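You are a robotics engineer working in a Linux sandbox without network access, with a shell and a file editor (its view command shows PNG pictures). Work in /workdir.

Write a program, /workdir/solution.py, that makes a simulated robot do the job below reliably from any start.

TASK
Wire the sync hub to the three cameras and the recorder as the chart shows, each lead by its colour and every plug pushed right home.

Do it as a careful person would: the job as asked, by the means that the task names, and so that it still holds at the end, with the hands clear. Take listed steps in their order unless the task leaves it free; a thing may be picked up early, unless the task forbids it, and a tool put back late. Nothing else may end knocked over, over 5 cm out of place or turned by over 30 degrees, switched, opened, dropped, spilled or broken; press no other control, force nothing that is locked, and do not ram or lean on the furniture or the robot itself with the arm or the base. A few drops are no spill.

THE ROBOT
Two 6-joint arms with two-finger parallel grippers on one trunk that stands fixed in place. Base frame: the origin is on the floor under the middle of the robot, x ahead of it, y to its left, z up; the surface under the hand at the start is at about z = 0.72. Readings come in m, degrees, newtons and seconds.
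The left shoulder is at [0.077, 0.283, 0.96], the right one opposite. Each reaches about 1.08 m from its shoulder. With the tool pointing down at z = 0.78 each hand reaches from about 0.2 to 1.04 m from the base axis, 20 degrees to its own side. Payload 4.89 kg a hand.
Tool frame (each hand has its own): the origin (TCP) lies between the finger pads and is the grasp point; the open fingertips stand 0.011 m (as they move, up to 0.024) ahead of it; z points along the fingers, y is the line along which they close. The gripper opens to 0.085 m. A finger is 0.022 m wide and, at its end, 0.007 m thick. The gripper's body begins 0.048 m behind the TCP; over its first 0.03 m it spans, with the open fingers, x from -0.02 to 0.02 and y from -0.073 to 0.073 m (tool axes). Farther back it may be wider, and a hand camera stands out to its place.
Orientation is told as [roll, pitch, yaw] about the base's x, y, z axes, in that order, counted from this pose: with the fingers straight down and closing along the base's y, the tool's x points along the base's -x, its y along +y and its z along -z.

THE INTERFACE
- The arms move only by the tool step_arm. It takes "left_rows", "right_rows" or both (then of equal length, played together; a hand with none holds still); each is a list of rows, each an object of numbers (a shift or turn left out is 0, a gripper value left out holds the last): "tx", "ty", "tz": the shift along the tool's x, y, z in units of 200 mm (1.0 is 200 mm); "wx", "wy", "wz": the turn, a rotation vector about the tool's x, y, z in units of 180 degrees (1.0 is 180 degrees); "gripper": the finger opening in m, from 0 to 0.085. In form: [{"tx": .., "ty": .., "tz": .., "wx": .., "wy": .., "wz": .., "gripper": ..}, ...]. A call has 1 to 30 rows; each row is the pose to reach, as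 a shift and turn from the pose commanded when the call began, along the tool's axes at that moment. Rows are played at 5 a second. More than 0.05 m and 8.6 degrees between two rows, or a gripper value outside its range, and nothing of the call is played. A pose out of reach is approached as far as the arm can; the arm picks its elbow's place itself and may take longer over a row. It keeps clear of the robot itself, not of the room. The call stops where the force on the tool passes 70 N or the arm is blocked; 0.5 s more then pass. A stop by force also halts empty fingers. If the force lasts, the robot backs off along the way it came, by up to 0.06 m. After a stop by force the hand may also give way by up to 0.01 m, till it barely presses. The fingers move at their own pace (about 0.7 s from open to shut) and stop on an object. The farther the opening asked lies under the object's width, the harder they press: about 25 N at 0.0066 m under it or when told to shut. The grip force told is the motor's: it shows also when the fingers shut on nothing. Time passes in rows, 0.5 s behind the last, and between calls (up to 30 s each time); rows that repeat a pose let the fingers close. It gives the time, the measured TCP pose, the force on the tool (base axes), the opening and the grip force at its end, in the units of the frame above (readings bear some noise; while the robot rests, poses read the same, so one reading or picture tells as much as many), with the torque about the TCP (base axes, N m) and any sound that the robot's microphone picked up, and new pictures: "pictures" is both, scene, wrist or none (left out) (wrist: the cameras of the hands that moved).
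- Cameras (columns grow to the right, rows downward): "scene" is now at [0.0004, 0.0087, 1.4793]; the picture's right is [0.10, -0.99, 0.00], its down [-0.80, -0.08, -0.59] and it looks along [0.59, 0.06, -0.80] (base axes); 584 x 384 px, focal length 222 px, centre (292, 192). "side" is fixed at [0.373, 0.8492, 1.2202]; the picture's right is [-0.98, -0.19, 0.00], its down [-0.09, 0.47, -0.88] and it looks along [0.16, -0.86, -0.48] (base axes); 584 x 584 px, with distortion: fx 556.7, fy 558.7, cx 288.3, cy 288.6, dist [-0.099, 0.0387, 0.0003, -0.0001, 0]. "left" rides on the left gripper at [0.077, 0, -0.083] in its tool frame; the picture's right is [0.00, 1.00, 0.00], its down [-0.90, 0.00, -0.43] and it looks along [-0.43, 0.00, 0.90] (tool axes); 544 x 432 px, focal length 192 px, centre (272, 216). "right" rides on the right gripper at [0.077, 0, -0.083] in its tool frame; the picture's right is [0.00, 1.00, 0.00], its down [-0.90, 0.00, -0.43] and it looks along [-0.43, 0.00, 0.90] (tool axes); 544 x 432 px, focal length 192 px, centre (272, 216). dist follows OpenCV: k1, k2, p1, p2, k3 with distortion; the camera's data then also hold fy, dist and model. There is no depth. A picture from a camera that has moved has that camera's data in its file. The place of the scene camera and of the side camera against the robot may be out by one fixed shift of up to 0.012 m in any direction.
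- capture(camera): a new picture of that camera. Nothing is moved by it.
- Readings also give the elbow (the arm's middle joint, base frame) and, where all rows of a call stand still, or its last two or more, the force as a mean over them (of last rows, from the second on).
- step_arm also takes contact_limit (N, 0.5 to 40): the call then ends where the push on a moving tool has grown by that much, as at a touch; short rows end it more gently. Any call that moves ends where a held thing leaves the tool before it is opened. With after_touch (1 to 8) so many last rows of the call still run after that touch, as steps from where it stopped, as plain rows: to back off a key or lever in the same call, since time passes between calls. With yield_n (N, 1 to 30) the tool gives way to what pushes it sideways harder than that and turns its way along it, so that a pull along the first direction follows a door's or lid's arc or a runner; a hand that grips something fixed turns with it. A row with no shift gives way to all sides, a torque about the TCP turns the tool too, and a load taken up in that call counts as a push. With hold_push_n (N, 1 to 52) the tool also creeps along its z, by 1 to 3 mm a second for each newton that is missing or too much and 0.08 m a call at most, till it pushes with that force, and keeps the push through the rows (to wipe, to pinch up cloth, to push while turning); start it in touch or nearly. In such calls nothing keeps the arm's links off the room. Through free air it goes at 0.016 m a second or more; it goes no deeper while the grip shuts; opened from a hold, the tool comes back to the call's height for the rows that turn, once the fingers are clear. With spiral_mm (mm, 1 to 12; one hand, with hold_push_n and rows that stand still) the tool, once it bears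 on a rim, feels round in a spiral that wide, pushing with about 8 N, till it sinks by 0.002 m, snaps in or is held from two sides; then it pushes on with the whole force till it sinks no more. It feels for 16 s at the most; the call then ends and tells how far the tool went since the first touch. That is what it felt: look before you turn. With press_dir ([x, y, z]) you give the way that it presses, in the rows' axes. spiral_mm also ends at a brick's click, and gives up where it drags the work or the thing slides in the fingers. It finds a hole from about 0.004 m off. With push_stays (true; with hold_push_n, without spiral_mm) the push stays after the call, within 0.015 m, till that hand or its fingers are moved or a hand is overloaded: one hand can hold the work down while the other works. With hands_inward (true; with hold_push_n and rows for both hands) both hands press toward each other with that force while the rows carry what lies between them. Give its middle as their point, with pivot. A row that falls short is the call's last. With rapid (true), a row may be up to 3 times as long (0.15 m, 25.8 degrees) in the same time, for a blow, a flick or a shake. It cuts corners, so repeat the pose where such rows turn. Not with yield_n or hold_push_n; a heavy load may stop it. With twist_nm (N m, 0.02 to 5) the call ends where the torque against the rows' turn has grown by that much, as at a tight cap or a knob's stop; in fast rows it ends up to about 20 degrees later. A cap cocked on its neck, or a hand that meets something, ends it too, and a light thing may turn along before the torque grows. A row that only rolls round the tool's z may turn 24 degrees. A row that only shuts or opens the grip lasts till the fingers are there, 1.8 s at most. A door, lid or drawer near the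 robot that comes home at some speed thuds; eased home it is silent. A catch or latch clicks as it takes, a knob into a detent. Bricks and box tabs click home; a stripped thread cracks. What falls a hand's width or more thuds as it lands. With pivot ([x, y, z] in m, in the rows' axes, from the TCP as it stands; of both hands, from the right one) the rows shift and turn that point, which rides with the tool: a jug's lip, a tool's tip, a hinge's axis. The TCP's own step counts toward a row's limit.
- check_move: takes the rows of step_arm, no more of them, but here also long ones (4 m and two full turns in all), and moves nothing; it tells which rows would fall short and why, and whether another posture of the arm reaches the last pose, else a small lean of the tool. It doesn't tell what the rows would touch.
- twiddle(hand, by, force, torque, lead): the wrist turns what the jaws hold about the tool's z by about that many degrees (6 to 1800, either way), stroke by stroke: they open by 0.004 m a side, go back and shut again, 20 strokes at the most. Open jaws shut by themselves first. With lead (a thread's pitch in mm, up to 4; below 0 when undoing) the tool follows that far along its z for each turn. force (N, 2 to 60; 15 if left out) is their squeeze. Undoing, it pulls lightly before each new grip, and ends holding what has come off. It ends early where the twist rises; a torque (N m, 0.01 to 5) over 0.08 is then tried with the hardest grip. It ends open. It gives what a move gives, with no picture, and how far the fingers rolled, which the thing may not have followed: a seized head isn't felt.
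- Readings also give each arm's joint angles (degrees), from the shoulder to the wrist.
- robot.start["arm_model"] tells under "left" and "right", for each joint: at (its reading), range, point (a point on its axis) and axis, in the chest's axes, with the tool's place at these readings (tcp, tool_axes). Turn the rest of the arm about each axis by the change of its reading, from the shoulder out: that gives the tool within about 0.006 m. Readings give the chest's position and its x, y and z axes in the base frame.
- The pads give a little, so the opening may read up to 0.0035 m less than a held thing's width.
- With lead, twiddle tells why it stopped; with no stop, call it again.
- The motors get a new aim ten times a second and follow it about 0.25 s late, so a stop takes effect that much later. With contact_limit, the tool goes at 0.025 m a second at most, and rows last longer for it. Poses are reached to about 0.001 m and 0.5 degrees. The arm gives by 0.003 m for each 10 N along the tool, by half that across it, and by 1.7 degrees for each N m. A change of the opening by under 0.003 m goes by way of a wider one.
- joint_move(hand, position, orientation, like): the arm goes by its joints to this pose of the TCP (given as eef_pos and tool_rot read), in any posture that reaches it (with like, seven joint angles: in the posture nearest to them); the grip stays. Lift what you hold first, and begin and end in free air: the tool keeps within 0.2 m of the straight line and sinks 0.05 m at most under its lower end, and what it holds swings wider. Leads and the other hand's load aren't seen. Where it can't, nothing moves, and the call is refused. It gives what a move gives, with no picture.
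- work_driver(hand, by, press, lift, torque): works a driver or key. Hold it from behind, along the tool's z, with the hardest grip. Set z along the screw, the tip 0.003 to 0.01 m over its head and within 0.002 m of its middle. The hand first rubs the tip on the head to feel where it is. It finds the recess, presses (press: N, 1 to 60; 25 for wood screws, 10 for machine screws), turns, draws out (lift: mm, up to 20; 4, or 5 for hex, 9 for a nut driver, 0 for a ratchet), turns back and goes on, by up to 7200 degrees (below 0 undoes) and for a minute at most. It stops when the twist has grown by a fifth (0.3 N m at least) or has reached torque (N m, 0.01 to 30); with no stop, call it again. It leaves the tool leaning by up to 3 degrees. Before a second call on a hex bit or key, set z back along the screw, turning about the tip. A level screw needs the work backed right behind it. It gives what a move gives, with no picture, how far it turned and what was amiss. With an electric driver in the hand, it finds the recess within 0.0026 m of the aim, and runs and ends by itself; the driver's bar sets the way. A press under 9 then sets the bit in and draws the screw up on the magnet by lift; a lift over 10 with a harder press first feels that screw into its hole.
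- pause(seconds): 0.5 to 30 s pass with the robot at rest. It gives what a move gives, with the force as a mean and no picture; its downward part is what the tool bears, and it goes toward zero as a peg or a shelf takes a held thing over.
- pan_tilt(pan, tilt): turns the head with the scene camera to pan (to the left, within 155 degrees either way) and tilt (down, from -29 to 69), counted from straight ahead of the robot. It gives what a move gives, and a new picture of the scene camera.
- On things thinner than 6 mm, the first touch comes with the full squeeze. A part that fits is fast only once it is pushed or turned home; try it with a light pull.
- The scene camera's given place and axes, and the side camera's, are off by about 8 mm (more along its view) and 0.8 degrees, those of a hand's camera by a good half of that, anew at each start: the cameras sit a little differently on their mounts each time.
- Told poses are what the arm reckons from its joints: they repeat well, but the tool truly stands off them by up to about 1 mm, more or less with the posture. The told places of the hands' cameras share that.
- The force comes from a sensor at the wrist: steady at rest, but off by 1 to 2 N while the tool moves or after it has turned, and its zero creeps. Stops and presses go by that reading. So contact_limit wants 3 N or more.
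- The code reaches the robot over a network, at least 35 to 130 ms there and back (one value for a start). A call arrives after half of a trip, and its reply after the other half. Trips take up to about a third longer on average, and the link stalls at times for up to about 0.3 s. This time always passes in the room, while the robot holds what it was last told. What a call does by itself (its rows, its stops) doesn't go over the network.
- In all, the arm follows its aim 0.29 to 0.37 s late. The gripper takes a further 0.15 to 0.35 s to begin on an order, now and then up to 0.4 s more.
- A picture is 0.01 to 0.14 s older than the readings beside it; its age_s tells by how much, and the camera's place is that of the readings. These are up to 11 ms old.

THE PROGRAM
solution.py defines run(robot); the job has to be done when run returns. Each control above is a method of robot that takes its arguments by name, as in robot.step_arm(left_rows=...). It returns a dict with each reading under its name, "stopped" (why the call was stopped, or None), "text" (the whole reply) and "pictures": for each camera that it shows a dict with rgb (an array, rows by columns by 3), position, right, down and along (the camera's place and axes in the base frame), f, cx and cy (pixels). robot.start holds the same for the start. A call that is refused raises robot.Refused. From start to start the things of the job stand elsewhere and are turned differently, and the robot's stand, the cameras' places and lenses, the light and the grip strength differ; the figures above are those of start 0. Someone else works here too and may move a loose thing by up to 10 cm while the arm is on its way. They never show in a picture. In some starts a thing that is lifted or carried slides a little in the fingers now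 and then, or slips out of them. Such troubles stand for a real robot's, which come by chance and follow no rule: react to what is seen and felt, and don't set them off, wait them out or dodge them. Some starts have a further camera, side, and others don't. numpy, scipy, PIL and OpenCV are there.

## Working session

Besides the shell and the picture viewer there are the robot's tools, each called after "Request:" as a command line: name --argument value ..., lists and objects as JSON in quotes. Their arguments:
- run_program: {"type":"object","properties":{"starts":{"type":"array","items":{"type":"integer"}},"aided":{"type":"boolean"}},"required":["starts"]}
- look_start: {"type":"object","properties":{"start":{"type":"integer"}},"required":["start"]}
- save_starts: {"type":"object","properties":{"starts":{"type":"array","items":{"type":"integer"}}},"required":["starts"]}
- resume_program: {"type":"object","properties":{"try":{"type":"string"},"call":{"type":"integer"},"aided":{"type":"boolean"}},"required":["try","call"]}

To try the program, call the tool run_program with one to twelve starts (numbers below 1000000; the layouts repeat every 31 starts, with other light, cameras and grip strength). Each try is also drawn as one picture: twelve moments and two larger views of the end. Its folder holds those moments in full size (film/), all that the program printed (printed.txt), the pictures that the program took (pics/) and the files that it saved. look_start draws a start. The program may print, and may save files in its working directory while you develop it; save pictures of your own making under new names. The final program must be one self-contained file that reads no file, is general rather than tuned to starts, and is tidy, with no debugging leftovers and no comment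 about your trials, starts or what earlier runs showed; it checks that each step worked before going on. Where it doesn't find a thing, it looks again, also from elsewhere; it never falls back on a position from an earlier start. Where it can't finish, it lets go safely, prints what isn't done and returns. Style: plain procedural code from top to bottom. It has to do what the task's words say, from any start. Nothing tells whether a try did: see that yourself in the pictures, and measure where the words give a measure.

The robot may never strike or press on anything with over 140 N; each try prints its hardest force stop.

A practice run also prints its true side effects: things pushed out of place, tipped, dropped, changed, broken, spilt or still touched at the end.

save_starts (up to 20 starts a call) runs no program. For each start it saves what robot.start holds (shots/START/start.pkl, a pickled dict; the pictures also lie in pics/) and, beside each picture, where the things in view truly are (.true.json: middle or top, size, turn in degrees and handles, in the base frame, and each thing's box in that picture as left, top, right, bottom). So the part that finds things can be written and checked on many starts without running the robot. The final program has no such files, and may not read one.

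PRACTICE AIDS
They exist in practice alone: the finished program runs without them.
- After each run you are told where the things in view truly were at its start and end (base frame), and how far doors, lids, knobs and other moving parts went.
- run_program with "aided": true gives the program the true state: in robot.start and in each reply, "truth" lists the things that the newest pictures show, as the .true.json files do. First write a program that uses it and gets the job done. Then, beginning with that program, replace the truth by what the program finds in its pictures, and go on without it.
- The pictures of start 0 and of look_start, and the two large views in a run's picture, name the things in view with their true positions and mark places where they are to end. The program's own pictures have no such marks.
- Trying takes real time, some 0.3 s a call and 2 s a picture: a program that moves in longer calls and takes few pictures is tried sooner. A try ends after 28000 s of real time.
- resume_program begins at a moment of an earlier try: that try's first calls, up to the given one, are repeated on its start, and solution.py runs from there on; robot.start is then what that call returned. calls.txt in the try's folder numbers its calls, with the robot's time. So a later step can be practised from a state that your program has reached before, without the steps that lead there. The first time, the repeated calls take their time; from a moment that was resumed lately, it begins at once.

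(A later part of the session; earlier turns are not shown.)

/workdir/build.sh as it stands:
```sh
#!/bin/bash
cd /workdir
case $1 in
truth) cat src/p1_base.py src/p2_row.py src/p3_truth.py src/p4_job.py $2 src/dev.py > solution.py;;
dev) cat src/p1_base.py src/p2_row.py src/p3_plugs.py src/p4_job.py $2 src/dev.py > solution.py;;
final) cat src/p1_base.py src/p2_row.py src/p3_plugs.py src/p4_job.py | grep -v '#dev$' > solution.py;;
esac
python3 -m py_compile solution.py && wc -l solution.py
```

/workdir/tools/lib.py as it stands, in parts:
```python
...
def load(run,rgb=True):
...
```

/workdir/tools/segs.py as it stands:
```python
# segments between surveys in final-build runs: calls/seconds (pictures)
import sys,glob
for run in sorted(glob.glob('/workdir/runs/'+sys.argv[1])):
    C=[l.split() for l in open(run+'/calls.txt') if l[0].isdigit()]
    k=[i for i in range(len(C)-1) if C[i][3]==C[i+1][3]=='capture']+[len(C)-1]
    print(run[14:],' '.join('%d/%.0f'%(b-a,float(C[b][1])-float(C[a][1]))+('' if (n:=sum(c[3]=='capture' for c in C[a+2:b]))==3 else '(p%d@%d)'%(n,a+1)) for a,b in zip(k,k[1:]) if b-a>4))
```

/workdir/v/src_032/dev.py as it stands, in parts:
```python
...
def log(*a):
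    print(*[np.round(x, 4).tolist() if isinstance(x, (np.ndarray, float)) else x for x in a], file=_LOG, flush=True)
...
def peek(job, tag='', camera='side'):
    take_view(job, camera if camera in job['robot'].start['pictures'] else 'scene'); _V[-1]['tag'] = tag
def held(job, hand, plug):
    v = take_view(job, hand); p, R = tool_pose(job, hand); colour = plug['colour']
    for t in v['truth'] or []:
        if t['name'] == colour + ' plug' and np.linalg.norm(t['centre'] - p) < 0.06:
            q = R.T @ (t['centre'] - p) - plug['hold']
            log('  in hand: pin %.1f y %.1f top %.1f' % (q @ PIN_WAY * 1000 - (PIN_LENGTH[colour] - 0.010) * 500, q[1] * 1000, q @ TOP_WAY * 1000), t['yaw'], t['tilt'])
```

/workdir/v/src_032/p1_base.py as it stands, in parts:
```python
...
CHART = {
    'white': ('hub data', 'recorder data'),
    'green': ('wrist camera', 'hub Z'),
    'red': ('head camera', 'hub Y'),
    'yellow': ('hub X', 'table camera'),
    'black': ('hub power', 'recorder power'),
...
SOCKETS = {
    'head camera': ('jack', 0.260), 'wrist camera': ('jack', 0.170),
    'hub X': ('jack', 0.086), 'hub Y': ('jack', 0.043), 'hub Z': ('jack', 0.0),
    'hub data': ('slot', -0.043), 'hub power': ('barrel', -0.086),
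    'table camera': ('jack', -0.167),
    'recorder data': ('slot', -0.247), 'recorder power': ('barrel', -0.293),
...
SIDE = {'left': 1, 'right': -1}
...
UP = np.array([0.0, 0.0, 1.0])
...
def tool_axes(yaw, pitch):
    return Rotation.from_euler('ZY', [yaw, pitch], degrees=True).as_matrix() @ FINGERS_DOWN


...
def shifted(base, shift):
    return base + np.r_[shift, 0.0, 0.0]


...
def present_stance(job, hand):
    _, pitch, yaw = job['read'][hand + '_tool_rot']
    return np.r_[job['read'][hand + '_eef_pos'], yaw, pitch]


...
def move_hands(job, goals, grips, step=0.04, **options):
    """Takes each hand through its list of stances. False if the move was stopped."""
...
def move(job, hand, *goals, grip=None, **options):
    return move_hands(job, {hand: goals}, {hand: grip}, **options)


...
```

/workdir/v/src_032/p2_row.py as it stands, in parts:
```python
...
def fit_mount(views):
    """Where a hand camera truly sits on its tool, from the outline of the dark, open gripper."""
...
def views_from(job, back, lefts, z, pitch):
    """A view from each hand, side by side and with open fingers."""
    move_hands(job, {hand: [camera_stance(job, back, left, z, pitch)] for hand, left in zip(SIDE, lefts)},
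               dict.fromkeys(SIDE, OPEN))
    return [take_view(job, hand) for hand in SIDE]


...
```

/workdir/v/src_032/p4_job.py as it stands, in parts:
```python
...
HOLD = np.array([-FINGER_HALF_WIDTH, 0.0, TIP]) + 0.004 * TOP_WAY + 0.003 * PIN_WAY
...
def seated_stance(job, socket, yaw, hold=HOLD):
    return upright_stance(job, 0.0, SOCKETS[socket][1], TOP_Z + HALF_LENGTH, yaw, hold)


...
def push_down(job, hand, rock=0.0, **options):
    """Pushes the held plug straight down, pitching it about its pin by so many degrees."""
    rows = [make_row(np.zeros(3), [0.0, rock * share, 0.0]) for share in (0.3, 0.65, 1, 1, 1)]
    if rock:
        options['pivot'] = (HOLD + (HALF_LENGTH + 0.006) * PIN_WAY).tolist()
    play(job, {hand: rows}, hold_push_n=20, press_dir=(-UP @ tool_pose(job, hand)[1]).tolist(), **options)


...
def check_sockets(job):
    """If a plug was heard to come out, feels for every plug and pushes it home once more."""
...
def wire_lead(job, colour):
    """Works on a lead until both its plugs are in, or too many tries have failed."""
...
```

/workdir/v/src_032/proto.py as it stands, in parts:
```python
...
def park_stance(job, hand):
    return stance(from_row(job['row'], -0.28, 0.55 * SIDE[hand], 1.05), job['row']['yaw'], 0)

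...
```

Request:
run_program --starts '[150,151,152,153,154,155,156,157,158,159,160,161]'

```text
start 150: the program ran to its end; ended at 512 s after 273 calls; force stops 0; side effects: none; picture: runs/032_start150/film.png
truly, at the start (base frame, m): red sync lead middle [0.497, 0.083, 0.724]; red plug middle [0.48, 0.331, 0.727], turned 4.0 degrees; red plug middle [0.496, -0.166, 0.727], turned -178.0 degrees; white sync lead middle [0.507, 0.005, 0.723]; white plug middle [0.453, 0.243, 0.727], turned 7.0 degrees; white plug middle [0.562, -0.233, 0.727], turned -168.0 degrees; yellow sync lead middle [0.6, -0.128, 0.723]; yellow plug middle [0.607, 0.121, 0.727], turned -1.0 degrees; yellow plug middle [0.595, -0.377, 0.727], turned 179.0 degrees; black sync lead middle [0.651, 0.067, 0.723]; black plug middle [0.659, 0.314, 0.727], turned -2.0 degrees; black plug middle [0.643, -0.179, 0.727], turned 178.0 degrees; green sync lead middle [0.694, -0.035, 0.723]; green plug middle [0.667, 0.213, 0.727], turned 6.0 degrees; green plug middle [0.719, -0.283, 0.727], turned -174.0 degrees; round bubble level middle [0.575, 0.397, 0.729], turned 0.0 degrees
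truly, at the end (base frame, m): red sync lead middle [0.835, 0.131, 0.828]; red plug middle [0.767, 0.043, 0.775], turned 180.0 degrees; red plug middle [0.767, 0.26, 0.775], turned 59.0 degrees; white sync lead middle [0.811, -0.121, 0.788]; white plug middle [0.767, -0.043, 0.778], turned 0.0 degrees; white plug middle [0.767, -0.247, 0.778], turned -180.0 degrees; yellow sync lead middle [0.835, -0.03, 0.836]; yellow plug middle [0.767, 0.086, 0.775], turned 0.0 degrees; yellow plug middle [0.767, -0.167, 0.775], turned 121.0 degrees; black sync lead middle [0.788, -0.161, 0.799]; black plug middle [0.767, -0.086, 0.777], turned -1.0 degrees; black plug middle [0.767, -0.293, 0.777], turned 122.0 degrees; green sync lead middle [0.827, 0.061, 0.806]; green plug middle [0.767, 0.17, 0.775], turned 59.0 degrees; green plug middle [0.767, 0.0, 0.775], turned 180.0 degrees; white pattern block middle [0.511, 0.525, 0.732], turned -90.0 degrees
All five leads are plugged in.

start 151: the program ran to its end; ended at 536 s after 263 calls; force stops 0; side effects: none; picture: runs/032_start151/film.png
truly, at the start (base frame, m): red sync lead middle [0.552, -0.239, 0.723]; red plug middle [0.575, 0.009, 0.727], turned -5.0 degrees; red plug middle [0.529, -0.487, 0.727], turned 175.0 degrees; white sync lead middle [0.605, -0.15, 0.723]; white plug middle [0.622, 0.096, 0.727], turned -4.0 degrees; white plug middle [0.589, -0.396, 0.727], turned 176.0 degrees; yellow sync lead middle [0.641, -0.058, 0.723]; yellow plug middle [0.636, 0.191, 0.727], turned 1.0 degrees; yellow plug middle [0.647, -0.307, 0.727], turned -179.0 degrees; black sync lead middle [0.715, -0.079, 0.724]; black plug middle [0.72, 0.167, 0.727], turned 1.0 degrees; black plug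 middle [0.73, -0.324, 0.727], turned -177.0 degrees; green sync lead middle [0.726, -0.229, 0.723]; green plug middle [0.748, 0.013, 0.727], turned 8.0 degrees; green plug middle [0.697, -0.473, 0.727], turned 180.0 degrees; yellow pattern block middle [0.561, 0.247, 0.732], turned -86.0 degrees
truly, at the end (base frame, m): red sync lead middle [0.856, -0.027, 0.842]; red plug middle [0.817, 0.11, 0.775], turned 60.0 degrees; red plug middle [0.817, -0.107, 0.775], turned 179.0 degrees; white sync lead middle [0.86, -0.27, 0.783]; white plug middle [0.817, -0.397, 0.778], turned 179.0 degrees; white plug middle [0.817, -0.193, 0.778], turned 0.0 degrees; yellow sync lead middle [0.879, -0.175, 0.833]; yellow plug middle [0.817, -0.064, 0.775], turned 0.0 degrees; yellow plug middle [0.817, -0.317, 0.775], turned 120.0 degrees; black sync lead middle [0.843, -0.307, 0.826]; black plug middle [0.817, -0.236, 0.777], turned 0.0 degrees; black plug middle [0.816, -0.443, 0.778], turned 119.0 degrees; green sync lead middle [0.865, -0.089, 0.784]; green plug middle [0.817, -0.15, 0.775], turned 179.0 degrees; green plug middle [0.817, 0.02, 0.775], turned 59.0 degrees; white pattern block middle [0.561, 0.375, 0.732], turned -90.0 degrees
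All five leads are plugged in.

start 152: the program ran to its end; ended at 543 s after 272 calls; force stops 0; side effects: none; picture: runs/032_start152/film.png
truly, at the start (base frame, m): red sync lead middle [0.506, -0.033, 0.723]; red plug middle [0.463, 0.212, 0.727], turned 10.0 degrees; red plug middle [0.549, -0.278, 0.727], turned -170.0 degrees; white sync lead middle [0.575, 0.13, 0.723]; white plug middle [0.573, 0.377, 0.727], turned 1.0 degrees; white plug middle [0.579, -0.116, 0.727], turned -179.0 degrees; yellow sync lead middle [0.601, 0.015, 0.723]; yellow plug middle [0.586, 0.263, 0.727], turned 3.0 degrees; yellow plug middle [0.617, -0.234, 0.727], turned -177.0 degrees; black sync lead middle [0.661, 0.173, 0.723]; black plug middle [0.679, 0.418, 0.727], turned -7.0 degrees; black plug middle [0.643, -0.073, 0.727], turned 176.0 degrees; green sync lead middle [0.702, 0.041, 0.723]; green plug middle [0.713, 0.289, 0.727], turned -12.0 degrees; green plug middle [0.718, -0.206, 0.727], turned -176.0 degrees; round bubble level middle [0.575, 0.497, 0.729], turned 0.0 degrees
truly, at the end (base frame, m): red sync lead middle [0.835, 0.228, 0.832]; red plug middle [0.767, 0.36, 0.775], turned 59.0 degrees; red plug middle [0.767, 0.143, 0.775], turned -180.0 degrees; white sync lead middle [0.81, -0.019, 0.788]; white plug middle [0.767, 0.057, 0.778], turned 0.0 degrees; white plug middle [0.768, -0.147, 0.778], turned -180.0 degrees; yellow sync lead middle [0.835, 0.069, 0.837]; yellow plug middle [0.767, 0.186, 0.775], turned 0.0 degrees; yellow plug middle [0.767, -0.067, 0.775], turned 120.0 degrees; black sync lead middle [0.794, -0.056, 0.826]; black plug middle [0.767, 0.014, 0.777], turned -1.0 degrees; black plug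 middle [0.767, -0.193, 0.777], turned 121.0 degrees; green sync lead middle [0.828, 0.161, 0.808]; green plug middle [0.767, 0.27, 0.775], turned 59.0 degrees; green plug middle [0.767, 0.1, 0.775], turned -180.0 degrees; white pattern block middle [0.511, 0.625, 0.732], turned -90.0 degrees
All five leads are plugged in.

start 153: the program ran to its end; ended at 954 s after 488 calls; force stops 0; side effects: none; picture: runs/032_start153/film.png
truly, at the start (base frame, m): red sync lead middle [0.463, -0.004, 0.723]; red plug middle [0.504, 0.241, 0.727], turned -9.0 degrees; red plug middle [0.423, -0.25, 0.727], turned 171.0 degrees; white sync lead middle [0.602, -0.017, 0.723]; white plug middle [0.563, 0.227, 0.727], turned 10.0 degrees; white plug middle [0.661, -0.255, 0.728], turned -159.0 degrees; yellow sync lead middle [0.675, -0.138, 0.724]; yellow plug middle [0.717, 0.104, 0.727], turned 0.0 degrees; yellow plug middle [0.608, -0.376, 0.727], turned 169.0 degrees; black sync lead middle [0.685, 0.116, 0.723]; black plug middle [0.713, 0.359, 0.727], turned -7.0 degrees; black plug middle [0.652, -0.128, 0.727], turned 177.0 degrees; green sync lead middle [0.675, 0.023, 0.724]; green plug middle [0.667, 0.271, 0.727], turned 0.0 degrees; green plug middle [0.677, -0.221, 0.727], turned 168.0 degrees; yellow pattern block middle [0.511, 0.397, 0.732], turned -86.0 degrees
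truly, at the end (base frame, m): red sync lead middle [0.836, 0.131, 0.823]; red plug middle [0.767, 0.26, 0.775], turned 59.0 degrees; red plug middle [0.767, 0.043, 0.775], turned -180.0 degrees; white sync lead middle [0.817, -0.122, 0.781]; white plug middle [0.767, -0.247, 0.778], turned 179.0 degrees; white plug middle [0.767, -0.043, 0.777], turned 0.0 degrees; yellow sync lead middle [0.832, -0.031, 0.821]; yellow plug middle [0.767, 0.086, 0.775], turned -1.0 degrees; yellow plug middle [0.767, -0.167, 0.775], turned 120.0 degrees; black sync lead middle [0.684, -0.19, 0.757]; black plug middle [0.767, -0.293, 0.777], turned -150.0 degrees; black plug middle [0.565, -0.198, 0.731], turned -163.0 degrees; green sync lead middle [0.826, 0.065, 0.795]; green plug middle [0.767, 0.17, 0.775], turned 59.0 degrees; green plug middle [0.767, 0.0, 0.775], turned -180.0 degrees; white pattern block middle [0.511, 0.525, 0.732], turned -90.0 degrees
Not plugged in: hub power

start 154: the program ran to its end; ended at 504 s after 264 calls; force stops 0; side effects: none; picture: runs/032_start154/film.png
truly, at the start (base frame, m): red sync lead middle [0.558, -0.022, 0.723]; red plug middle [0.57, 0.227, 0.727], turned -3.0 degrees; red plug middle [0.545, -0.271, 0.727], turned 177.0 degrees; white sync lead middle [0.513, 0.051, 0.723]; white plug middle [0.543, 0.296, 0.727], turned -7.0 degrees; white plug middle [0.485, -0.194, 0.727], turned 173.0 degrees; yellow sync lead middle [0.68, 0.193, 0.724]; yellow plug middle [0.729, 0.433, 0.727], turned -4.0 degrees; yellow plug middle [0.616, -0.042, 0.727], turned 173.0 degrees; black sync lead middle [0.688, 0.153, 0.724]; black plug middle [0.68, 0.398, 0.727], turned 0.0 degrees; black plug middle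 [0.665, -0.091, 0.727], turned 168.0 degrees; green sync lead middle [0.684, 0.068, 0.723]; green plug middle [0.696, 0.307, 0.728], turned 16.0 degrees; green plug middle [0.641, -0.174, 0.727], turned 176.0 degrees; round bubble level middle [0.575, 0.497, 0.729], turned 0.0 degrees
truly, at the end (base frame, m): red sync lead middle [0.841, 0.239, 0.837]; red plug middle [0.767, 0.143, 0.775], turned -179.0 degrees; red plug middle [0.767, 0.36, 0.775], turned 59.0 degrees; white sync lead middle [0.813, -0.019, 0.787]; white plug middle [0.767, -0.147, 0.778], turned -180.0 degrees; white plug middle [0.767, 0.057, 0.777], turned 0.0 degrees; yellow sync lead middle [0.83, 0.051, 0.827]; yellow plug middle [0.767, 0.186, 0.775], turned 0.0 degrees; yellow plug middle [0.767, -0.067, 0.775], turned 30.0 degrees; black sync lead middle [0.792, -0.069, 0.812]; black plug middle [0.767, 0.014, 0.777], turned 91.0 degrees; black plug middle [0.767, -0.193, 0.777], turned 31.0 degrees; green sync lead middle [0.823, 0.146, 0.814]; green plug middle [0.767, 0.1, 0.775], turned 89.0 degrees; green plug middle [0.767, 0.27, 0.775], turned 59.0 degrees; white pattern block middle [0.511, 0.625, 0.732], turned -90.0 degrees
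All five leads are plugged in.

start 155: the program ran to its end; ended at 492 s after 262 calls; force stops 0; side effects: none; picture: runs/032_start155/film.png
truly, at the start (base frame, m): red sync lead middle [0.446, -0.028, 0.723]; red plug middle [0.437, 0.22, 0.727], turned 8.0 degrees; red plug middle [0.437, -0.277, 0.727], turned 178.0 degrees; white sync lead middle [0.478, 0.041, 0.723]; white plug middle [0.455, 0.286, 0.727], turned 5.0 degrees; white plug middle [0.505, -0.204, 0.727], turned -174.0 degrees; yellow sync lead middle [0.628, -0.058, 0.723]; yellow plug middle [0.67, 0.185, 0.727], turned -12.0 degrees; yellow plug middle [0.581, -0.301, 0.727], turned 171.0 degrees; black sync lead middle [0.644, 0.143, 0.724]; black plug middle [0.672, 0.387, 0.727], turned -9.0 degrees; black plug middle [0.587, -0.094, 0.728], turned 153.0 degrees; green sync lead middle [0.626, 0.05, 0.724]; green plug middle [0.652, 0.298, 0.73], turned -9.0 degrees; green plug middle [0.586, -0.195, 0.727], turned 173.0 degrees; round bubble level middle [0.525, 0.447, 0.729], turned 0.0 degrees
truly, at the end (base frame, m): red sync lead middle [0.758, 0.174, 0.839]; red plug middle [0.717, 0.31, 0.775], turned 60.0 degrees; red plug middle [0.717, 0.093, 0.775], turned -179.0 degrees; white sync lead middle [0.764, -0.074, 0.788]; white plug middle [0.717, 0.007, 0.777], turned 1.0 degrees; white plug middle [0.717, -0.197, 0.778], turned 180.0 degrees; yellow sync lead middle [0.782, 0.019, 0.825]; yellow plug middle [0.717, 0.136, 0.775], turned 1.0 degrees; yellow plug middle [0.717, -0.117, 0.775], turned 120.0 degrees; black sync lead middle [0.752, -0.125, 0.798]; black plug middle [0.717, -0.036, 0.777], turned 0.0 degrees; black plug middle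 [0.717, -0.243, 0.777], turned 30.0 degrees; green sync lead middle [0.775, 0.108, 0.801]; green plug middle [0.717, 0.05, 0.775], turned -180.0 degrees; green plug middle [0.717, 0.22, 0.775], turned 60.0 degrees; white pattern block middle [0.461, 0.575, 0.732], turned -90.0 degrees
All five leads are plugged in.

start 156: the program ran to its end; ended at 499 s after 261 calls; force stops 0; side effects: none; picture: runs/032_start156/film.png
truly, at the start (base frame, m): red sync lead middle [0.467, -0.045, 0.723]; red plug middle [0.474, 0.204, 0.727], turned -2.0 degrees; red plug middle [0.46, -0.294, 0.727], turned 178.0 degrees; white sync lead middle [0.527, -0.039, 0.723]; white plug middle [0.523, 0.208, 0.727], turned 3.0 degrees; white plug middle [0.528, -0.285, 0.727], turned 180.0 degrees; yellow sync lead middle [0.551, 0.092, 0.723]; yellow plug middle [0.542, 0.341, 0.727], turned 12.0 degrees; yellow plug middle [0.549, -0.157, 0.727], turned -179.0 degrees; black sync lead middle [0.627, 0.188, 0.724]; black plug middle [0.673, 0.43, 0.727], turned -11.0 degrees; black plug middle [0.581, -0.053, 0.727], turned 169.0 degrees; green sync lead middle [0.636, 0.136, 0.723]; green plug middle [0.602, 0.382, 0.727], turned -4.0 degrees; green plug middle [0.662, -0.109, 0.727], turned 179.0 degrees; brass thumb nut middle [0.588, 0.511, 0.728], turned 0.0 degrees
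truly, at the end (base frame, m): red sync lead middle [0.786, 0.179, 0.832]; red plug middle [0.717, 0.31, 0.775], turned 59.0 degrees; red plug middle [0.717, 0.093, 0.775], turned -180.0 degrees; white sync lead middle [0.759, -0.072, 0.788]; white plug middle [0.717, 0.007, 0.778], turned 0.0 degrees; white plug middle [0.717, -0.197, 0.778], turned 180.0 degrees; yellow sync lead middle [0.786, 0.017, 0.839]; yellow plug middle [0.717, 0.136, 0.775], turned 1.0 degrees; yellow plug middle [0.717, -0.117, 0.775], turned 121.0 degrees; black sync lead middle [0.739, -0.113, 0.799]; black plug middle [0.717, -0.036, 0.777], turned 0.0 degrees; black plug middle [0.717, -0.243, 0.777], turned 121.0 degrees; green sync lead middle [0.776, 0.111, 0.805]; green plug middle [0.717, 0.22, 0.775], turned 60.0 degrees; green plug middle [0.717, 0.05, 0.775], turned -180.0 degrees; white pattern block middle [0.461, 0.575, 0.732], turned -90.0 degrees
All five leads are plugged in.

start 157: the program ran to its end; ended at 539 s after 273 calls; force stops 0; side effects: none; picture: runs/032_start157/film.png
truly, at the start (base frame, m): red sync lead middle [0.674, -0.33, 0.724]; red plug middle [0.606, -0.092, 0.727], turned 12.0 degrees; red plug middle [0.736, -0.569, 0.727], turned -166.0 degrees; white sync lead middle [0.653, -0.138, 0.724]; white plug middle [0.678, 0.106, 0.727], turned -1.0 degrees; white plug middle [0.578, -0.369, 0.727], turned 150.0 degrees; yellow sync lead middle [0.687, -0.263, 0.724]; yellow plug middle [0.635, -0.027, 0.728], turned 26.0 degrees; yellow plug middle [0.663, -0.506, 0.727], turned 168.0 degrees; black sync lead middle [0.737, -0.158, 0.723]; black plug middle [0.726, 0.088, 0.727], turned 6.0 degrees; black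 plug middle [0.748, -0.405, 0.727], turned -177.0 degrees; green sync lead middle [0.784, -0.227, 0.723]; green plug middle [0.767, 0.022, 0.727], turned 4.0 degrees; green plug middle [0.8, -0.475, 0.727], turned -176.0 degrees; yellow pattern block middle [0.611, 0.197, 0.732], turned -86.0 degrees
truly, at the end (base frame, m): red sync lead middle [0.94, -0.062, 0.838]; red plug middle [0.867, -0.157, 0.775], turned 179.0 degrees; red plug middle [0.867, 0.06, 0.775], turned 58.0 degrees; white sync lead middle [0.911, -0.319, 0.797]; white plug middle [0.867, -0.243, 0.777], turned 1.0 degrees; white plug middle [0.867, -0.447, 0.778], turned 179.0 degrees; yellow sync lead middle [0.933, -0.232, 0.836]; yellow plug middle [0.867, -0.114, 0.775], turned -1.0 degrees; yellow plug middle [0.867, -0.367, 0.775], turned 120.0 degrees; black sync lead middle [0.888, -0.36, 0.799]; black plug middle [0.867, -0.286, 0.777], turned 0.0 degrees; black plug middle [0.867, -0.493, 0.777], turned 120.0 degrees; green sync lead middle [0.925, -0.14, 0.805]; green plug middle [0.867, -0.03, 0.775], turned 59.0 degrees; green plug middle [0.867, -0.2, 0.775], turned 179.0 degrees; white pattern block middle [0.611, 0.325, 0.732], turned -90.0 degrees
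All five leads are plugged in.

start 158: the program ran to its end; ended at 535 s after 273 calls; force stops 0; side effects: none; picture: runs/032_start158/film.png
truly, at the start (base frame, m): red sync lead middle [0.51, 0.037, 0.723]; red plug middle [0.514, 0.286, 0.727], turned -1.0 degrees; red plug middle [0.506, -0.212, 0.727], turned 179.0 degrees; white sync lead middle [0.576, 0.083, 0.723]; white plug middle [0.585, 0.33, 0.727], turned -2.0 degrees; white plug middle [0.569, -0.163, 0.727], turned 178.0 degrees; yellow sync lead middle [0.613, -0.062, 0.723]; yellow plug middle [0.606, 0.186, 0.727], turned 2.0 degrees; yellow plug middle [0.622, -0.311, 0.727], turned -178.0 degrees; black sync lead middle [0.695, 0.089, 0.723]; black plug middle [0.722, 0.331, 0.727], turned -1.0 degrees; black plug middle [0.667, -0.152, 0.727], turned -176.0 degrees; green sync lead middle [0.699, -0.064, 0.724]; green plug middle [0.677, 0.183, 0.728], turned 7.0 degrees; green plug middle [0.709, -0.312, 0.727], turned -176.0 degrees; brass thumb nut middle [0.638, 0.461, 0.728], turned 0.0 degrees
truly, at the end (base frame, m): red sync lead middle [0.836, 0.132, 0.828]; red plug middle [0.767, 0.26, 0.775], turned 59.0 degrees; red plug middle [0.767, 0.043, 0.775], turned 179.0 degrees; white sync lead middle [0.807, -0.131, 0.801]; white plug middle [0.767, -0.043, 0.778], turned -1.0 degrees; white plug middle [0.767, -0.247, 0.778], turned -179.0 degrees; yellow sync lead middle [0.797, -0.016, 0.849]; yellow plug middle [0.767, 0.086, 0.775], turned 89.0 degrees; yellow plug middle [0.767, -0.167, 0.775], turned 121.0 degrees; black sync lead middle [0.777, -0.162, 0.822]; black plug middle [0.767, -0.086, 0.777], turned -1.0 degrees; black plug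 middle [0.767, -0.293, 0.777], turned 122.0 degrees; green sync lead middle [0.827, 0.062, 0.803]; green plug middle [0.767, 0.17, 0.775], turned 59.0 degrees; green plug middle [0.767, 0.0, 0.775], turned 179.0 degrees; white pattern block middle [0.511, 0.525, 0.732], turned -90.0 degrees
All five leads are plugged in.

start 159: the program ran to its end; ended at 499 s after 264 calls; force stops 0; side effects: none; picture: runs/032_start159/film.png
truly, at the start (base frame, m): red sync lead middle [0.469, -0.034, 0.723]; red plug middle [0.465, 0.215, 0.727], turned 1.0 degrees; red plug middle [0.473, -0.283, 0.727], turned -179.0 degrees; white sync lead middle [0.523, 0.058, 0.723]; white plug middle [0.507, 0.305, 0.727], turned 4.0 degrees; white plug middle [0.54, -0.187, 0.727], turned -176.0 degrees; yellow sync lead middle [0.637, -0.153, 0.724]; yellow plug middle [0.575, 0.085, 0.727], turned 7.0 degrees; yellow plug middle [0.705, -0.392, 0.727], turned -167.0 degrees; black sync lead middle [0.621, 0.016, 0.723]; black plug middle [0.596, 0.26, 0.727], turned 5.0 degrees; black plug middle [0.639, -0.229, 0.727], turned -170.0 degrees; green sync lead middle [0.677, -0.072, 0.723]; green plug middle [0.685, 0.178, 0.727], turned -5.0 degrees; green plug middle [0.648, -0.316, 0.728], turned 161.0 degrees; round bubble level middle [0.575, 0.397, 0.729], turned 0.0 degrees
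truly, at the end (base frame, m): red sync lead middle [0.811, 0.123, 0.831]; red plug middle [0.767, 0.26, 0.775], turned 58.0 degrees; red plug middle [0.767, 0.043, 0.775], turned -180.0 degrees; white sync lead middle [0.809, -0.12, 0.793]; white plug middle [0.767, -0.043, 0.777], turned 0.0 degrees; white plug middle [0.767, -0.247, 0.778], turned 180.0 degrees; yellow sync lead middle [0.834, -0.035, 0.82]; yellow plug middle [0.767, -0.167, 0.775], turned 120.0 degrees; yellow plug middle [0.767, 0.086, 0.775], turned 0.0 degrees; black sync lead middle [0.789, -0.163, 0.8]; black plug middle [0.767, -0.086, 0.777], turned 0.0 degrees; black plug middle [0.767, -0.293, 0.777], turned 121.0 degrees; green sync lead middle [0.822, 0.056, 0.806]; green plug middle [0.767, 0.0, 0.775], turned 179.0 degrees; green plug middle [0.767, 0.17, 0.775], turned 60.0 degrees; white pattern block middle [0.511, 0.525, 0.732], turned -90.0 degrees
All five leads are plugged in.

start 160: the program ran to its end; ended at 515 s after 268 calls; force stops 0; side effects: none; picture: runs/032_start160/film.png
truly, at the start (base frame, m): red sync lead middle [0.462, -0.004, 0.723]; red plug middle [0.434, 0.244, 0.727], turned 7.0 degrees; red plug middle [0.498, -0.25, 0.727], turned -166.0 degrees; white sync lead middle [0.49, 0.089, 0.723]; white plug middle [0.486, 0.336, 0.727], turned 1.0 degrees; white plug middle [0.495, -0.156, 0.727], turned 179.0 degrees; yellow sync lead middle [0.544, -0.012, 0.723]; yellow plug middle [0.556, 0.237, 0.727], turned -2.0 degrees; yellow plug middle [0.535, -0.261, 0.727], turned 178.0 degrees; black sync lead middle [0.607, 0.135, 0.723]; black plug middle [0.598, 0.381, 0.727], turned 2.0 degrees; black plug middle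 [0.616, -0.112, 0.727], turned -178.0 degrees; green sync lead middle [0.631, 0.03, 0.723]; green plug middle [0.616, 0.279, 0.727], turned 3.0 degrees; green plug middle [0.644, -0.219, 0.727], turned -177.0 degrees; brass thumb nut middle [0.588, 0.511, 0.728], turned 0.0 degrees
truly, at the end (base frame, m): red sync lead middle [0.756, 0.174, 0.841]; red plug middle [0.717, 0.31, 0.775], turned 60.0 degrees; red plug middle [0.717, 0.093, 0.775], turned -180.0 degrees; white sync lead middle [0.762, -0.071, 0.783]; white plug middle [0.717, -0.197, 0.778], turned -180.0 degrees; white plug middle [0.717, 0.007, 0.778], turned 0.0 degrees; yellow sync lead middle [0.781, 0.024, 0.831]; yellow plug middle [0.717, 0.136, 0.775], turned 1.0 degrees; yellow plug middle [0.717, -0.117, 0.775], turned 120.0 degrees; black sync lead middle [0.735, -0.107, 0.806]; black plug middle [0.717, -0.036, 0.777], turned -1.0 degrees; black plug middle [0.716, -0.244, 0.778], turned 120.0 degrees; green sync lead middle [0.777, 0.112, 0.803]; green plug middle [0.717, 0.22, 0.775], turned 60.0 degrees; green plug middle [0.717, 0.05, 0.775], turned -180.0 degrees; white pattern block middle [0.461, 0.575, 0.732], turned -90.0 degrees
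All five leads are plugged in.

start 161: the program ran to its end; ended at 534 s after 284 calls; force stops 0; side effects: none; picture: runs/032_start161/film.png
truly, at the start (base frame, m): red sync lead middle [0.428, 0.03, 0.723]; red plug middle [0.398, 0.278, 0.727], turned 7.0 degrees; red plug middle [0.457, -0.217, 0.727], turned -173.0 degrees; white sync lead middle [0.559, 0.113, 0.724]; white plug middle [0.539, 0.357, 0.727], turned 1.0 degrees; white plug middle [0.587, -0.128, 0.728], turned -168.0 degrees; yellow sync lead middle [0.566, -0.005, 0.723]; yellow plug middle [0.563, 0.242, 0.728], turned -6.0 degrees; yellow plug middle [0.58, -0.253, 0.727], turned -177.0 degrees; black sync lead middle [0.613, 0.221, 0.723]; black plug middle [0.61, 0.468, 0.727], turned 1.0 degrees; black plug middle [0.616, -0.026, 0.727], turned -180.0 degrees; green sync lead middle [0.634, 0.04, 0.723]; green plug middle [0.639, 0.29, 0.727], turned -2.0 degrees; green plug middle [0.623, -0.208, 0.727], turned 178.0 degrees; round bubble level middle [0.525, 0.497, 0.729], turned 0.0 degrees
truly, at the end (base frame, m): red sync lead middle [0.756, 0.223, 0.842]; red plug middle [0.717, 0.36, 0.775], turned 61.0 degrees; red plug middle [0.717, 0.143, 0.775], turned -180.0 degrees; white sync lead middle [0.759, -0.02, 0.788]; white plug middle [0.717, 0.057, 0.777], turned 0.0 degrees; white plug middle [0.717, -0.147, 0.778], turned -180.0 degrees; yellow sync lead middle [0.786, 0.066, 0.84]; yellow plug middle [0.717, 0.186, 0.775], turned 1.0 degrees; yellow plug middle [0.717, -0.067, 0.775], turned 120.0 degrees; black sync lead middle [0.743, -0.053, 0.819]; black plug middle [0.717, 0.014, 0.777], turned -1.0 degrees; black plug middle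 [0.716, -0.193, 0.777], turned 120.0 degrees; green sync lead middle [0.77, 0.157, 0.801]; green plug middle [0.717, 0.1, 0.775], turned -179.0 degrees; green plug middle [0.717, 0.27, 0.775], turned 59.0 degrees; white pattern block middle [0.461, 0.625, 0.732], turned -90.0 degrees
All five leads are plugged in.
```

```bash
cd /workdir; python3 tools/segs.py '032*' | cut -c1-220; ls runs/032_start153/pics | grep png | awk '{printf "%d:%s ", NR-5, $1}' | sed 's/.png//g' | cut -c800-
```

```text
032_start150 25/52 24/40 11/20(p1@65) 25/51 24/42 26/55 24/40 25/56 24/40 26/56 23/42
032_start151 26/62 24/43 26/54 24/49 25/59 24/42 25/59 24/42 26/59 23/48
032_start152 25/51 24/48 11/22(p1@65) 25/51 24/50 25/55 24/53 25/50 24/41 26/52 23/49
032_start153 26/53 24/44 25/51 24/42 25/51 24/42 25/52 24/50 24/66 12/18(p2@237) 12/19(p2@249) 31/82 12/16(p2@292) 12/18(p2@304) 25/57 5/7(p1@341) 5/8(p1@346) 12/19(p2@351) 11/20(p1@363) 12/17(p2@374) 5/7(p1@386) 12/17(p
032_start154 27/58 24/44 26/53 24/40 26/52 24/46 25/49 24/41 25/54 23/47
032_start155 25/56 24/40 26/51 24/41 25/50 24/48 25/50 24/46 26/49 23/41
032_start156 25/55 24/41 25/57 24/42 25/50 24/42 25/52 24/47 26/51 23/42
032_start157 25/57 24/45 11/20(p1@65) 25/51 24/42 26/63 24/43 25/51 24/42 26/57 23/49
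032_start158 26/51 24/44 11/21(p1@66) 25/51 24/43 25/50 24/52 25/53 24/50 26/56 23/42
032_start159 25/53 24/43 27/54 24/48 25/52 24/41 26/52 24/41 26/51 23/46
032_start160 27/58 24/44 25/51 24/40 25/50 24/40 30/60 24/50 26/55 23/47
032_start161 25/53 24/42 11/20(p1@65) 26/51 24/40 25/49 24/41 25/50 24/46 11/20(p1@224) 26/57 23/48
ght 61:293_right 62:301_left 63:302_right 64:304_right 65:306_right 66:316_right 67:334_left 68:335_right 69:337_right 70:340_right 71:347_left 72:348_right 73:350_right 74:352_right 75:359_left 76:360_right 77:363_right 78:365_right 79:373_right 80:386_left 81:387_right 82:389_right 83:391_left 84:392_right 85:394_left 86:396_left 87:397_right 88:400_right 89:402_right 90:409_left 91:410_right 92:412_right 93:420_left 94:421_right 95:424_right 96:426_right 97:433_left 98:434_right 99:436_left 100:438_left 101:439_right 102:441_right 103:443_right 104:450_left 105:451_right 106:462_right 107:475_left 108:476_right 109:478_right 110:480_right 111:487_left 112:488_right 113:490_left 114:499_left 115:500_right 116:502_left 117:504_left 118:505_right 119:507_right 120:509_right 121:516_left 122:517_right 123:528_right 
```

```bash
cd /workdir && cat tools/pics.py; cat runs/032_start153/printed.txt
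```

```text
# pics.py run cols scale n...  (n = capture number from 1) -> v/a.png
import sys,glob,os,cv2,numpy as np
F=sorted([f for f in glob.glob('/workdir/runs/'+sys.argv[1]+'/pics/*.png') if not os.path.basename(f).startswith('000_')],key=lambda f:int(os.path.basename(f).split('_')[0]))
cols=int(sys.argv[2]);s=float(sys.argv[3]);ims=[]
for a in sys.argv[4:]:
    im=cv2.resize(np.ascontiguousarray(cv2.imread(F[int(a)-1])[::-1,::-1]),(int(544*s),int(432*s)),interpolation=cv2.INTER_CUBIC if s>1 else cv2.INTER_AREA)
    cv2.putText(im,a+' '+os.path.basename(F[int(a)-1]),(3,14),0,0.5,(0,255,255),1);ims.append(im)
while len(ims)%cols: ims.append(ims[0]*0)
cv2.imwrite('/workdir/v/a.png',np.vstack([np.hstack(ims[i:i+cols]) for i in range(0,len(ims),cols)]))
Not plugged in: hub power
```

```bash
cd /workdir && python3 tools/segs.py '032_start153' | cut -c60-; python3 tools/pics.py 032_start153 3 1.0 50 51 52 53 54 55 56 57 58
```

```text
0 24/66 12/18(p2@237) 12/19(p2@249) 31/82 12/16(p2@292) 12/18(p2@304) 25/57 5/7(p1@341) 5/8(p1@346) 12/19(p2@351) 11/20(p1@363) 12/17(p2@374) 5/7(p1@386) 12/17(p2@391) 23/58(p1@403) 12/16(p2@426) 11/20(p1@438) 5/8(p1@449) 12/17(p2@454) 22/59(p1@466)
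```

View /workdir/v/a.png

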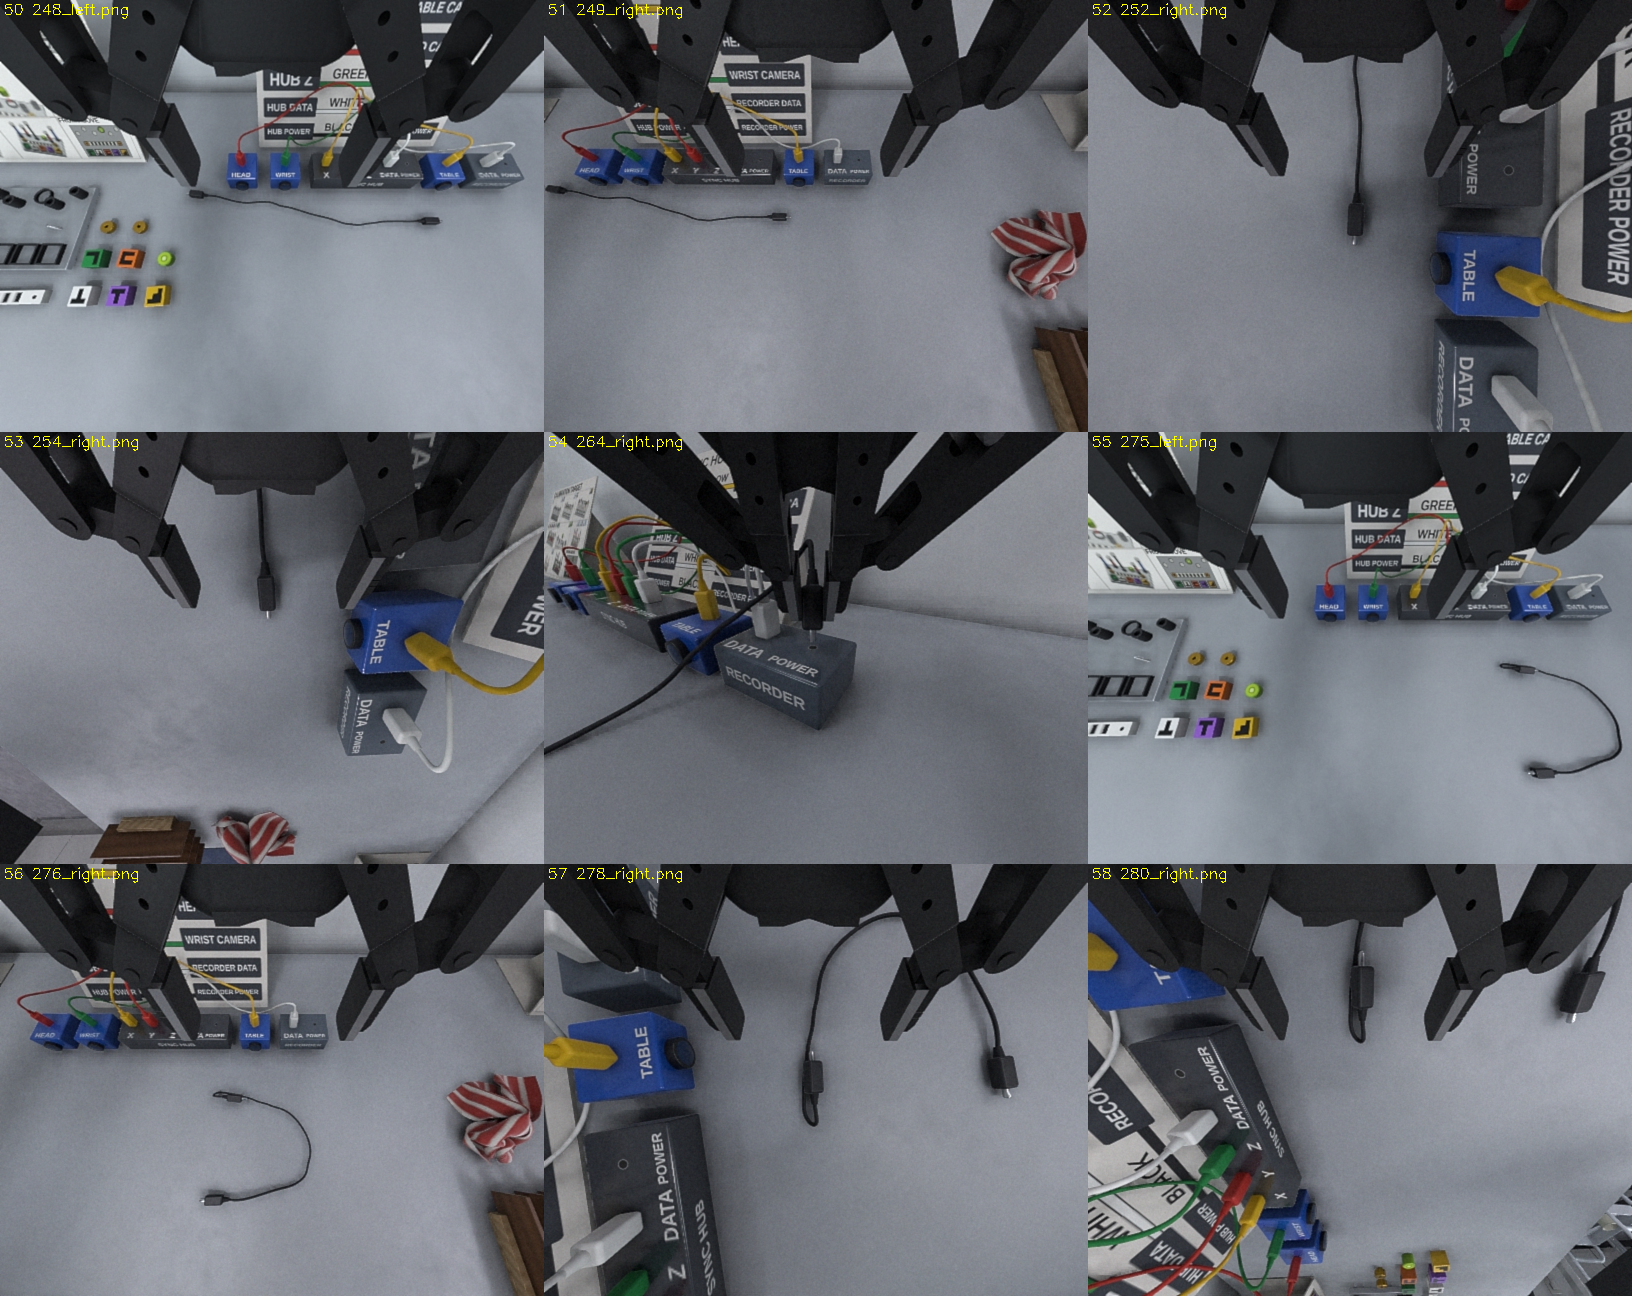

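```bash
cd /workdir && sed -n 213,238p runs/032_start153/calls.txt | awk '{printf "%s:%s(%s) ", $1,$2,substr($4,1,1)}'; python3 tools/pics.py 032_start153 4 0.75 64 65 66 68 70 74 78 79 81 82 85 89 92 96 103 106
```

```text
213:405.4(c) 214:405.5(c) 215:410.0(s) 216:410.1(c) 217:411.9(s) 218:412.0(c) 219:413.6(s) 220:415.1(s) 221:416.6(s) 222:421.0(s) 223:424.5(s) 224:427.6(s) 225:432.7(s) 226:435.4(s) 227:435.5(c) 228:437.3(s) 229:454.6(s) 230:456.3(s) 231:459.6(s) 232:462.8(s) 233:464.7(s) 234:466.0(s) 235:467.3(s) 236:470.8(s) 237:470.9(c) 238:471.0(c) 
```

View /workdir/v/a.png

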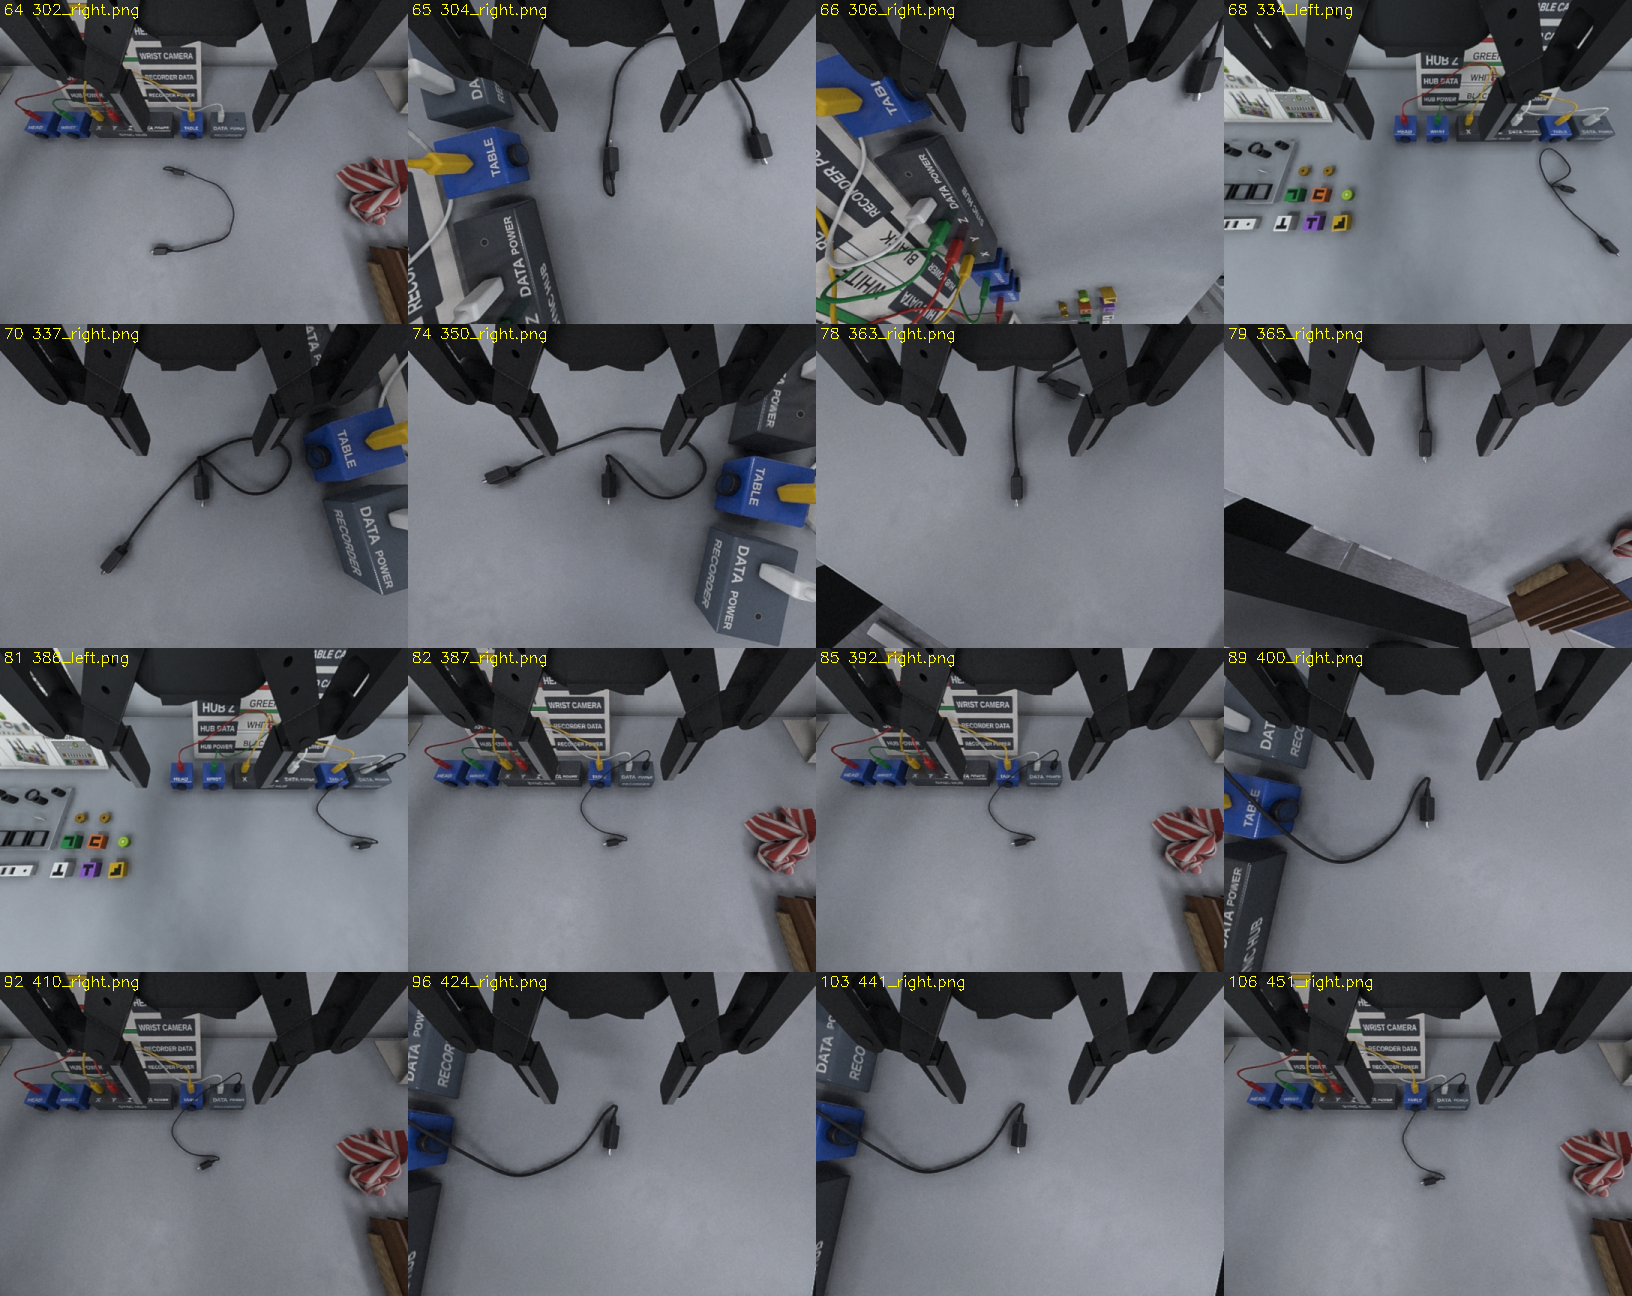

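```bash
cd /workdir && cat > src/xjob.py <<'EOF'

def old_view(job, run, name, goal=None):
    import json
    from PIL import Image
    base = '/workdir/runs/%s/pics/%s' % (run, name)
    d = json.load(open(base + '.json'))
    view = {'camera': name[4:], 'rgb': np.asarray(Image.open(base + '.png').convert('RGB')), 'f': d['f'], 'centre': np.array([d['cx'], d['cy']]) - 0.5}
    if goal is not None:
        place, axes = goal[:3], tool_axes(*goal[3:]); mount = job['mounts'][name[4:]]
        view.update(place=place + axes @ mount['place'], axes=axes @ mount['axes'], tool=(place, axes))
    return view

def resumed(robot, run, origin, colours):
    job = {'robot': robot, 'read': robot.start, 'heard': '', 'mounts': {}, 'failed': [], 'others': np.zeros((0, 3)),
           'plugged': {s: 0.0 for c in colours for s in CHART[c]}, 'row': {'origin': np.r_[origin, 0.0], 'yaw': 0.0}}
    job['mounts'] = {'left': fit_mount([old_view(job, run, '004_left'), old_view(job, run, '008_left')]),
                     'right': fit_mount([old_view(job, run, '005_right'), old_view(job, run, '009_right')])}
    return job

def finish(job):
    for colour in 2 * list(CHART):
        wire_lead(job, colour)
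        check_sockets(job)
    views_from(job, -0.22, (0.17, -0.17), 0.95, -45)
    move_hands(job, {hand: [park_stance(job, hand)] for hand in SIDE}, {})
    peek(job, 'end')
    print([socket for socket in SOCKETS if socket not in job['plugged']])
EOF
cat > src/x.py <<'EOF'

def run(robot):
    job = resumed(robot, '032_start153', (0.767, 0.0), ['white', 'green', 'red', 'yellow'])
    hand = 'right'; plug = {'colour': 'black', 'hold': HOLD}
    log(present_stance(job, hand), robot.start['right_grip_force'], robot.start['right_contact_force'], 'ideal', seated_stance(job, 'recorder power', 30.0))
    def tell():
        held(job, hand, plug)
        log([(t['centre'], t['tilt']) for t in job['robot'].truth if t['name'] == 'black plug'])
    tell()
    move(job, hand, shifted(present_stance(job, hand), -0.019 * UP), step=0.003, contact_limit=4)
    tell()
    push_down(job, hand, spiral_mm=5)
    log(job['read']['text'])
    tell()
EOF
./build.sh dev "src/xjob.py src/x.py"
```

```text
1016 solution.py
```

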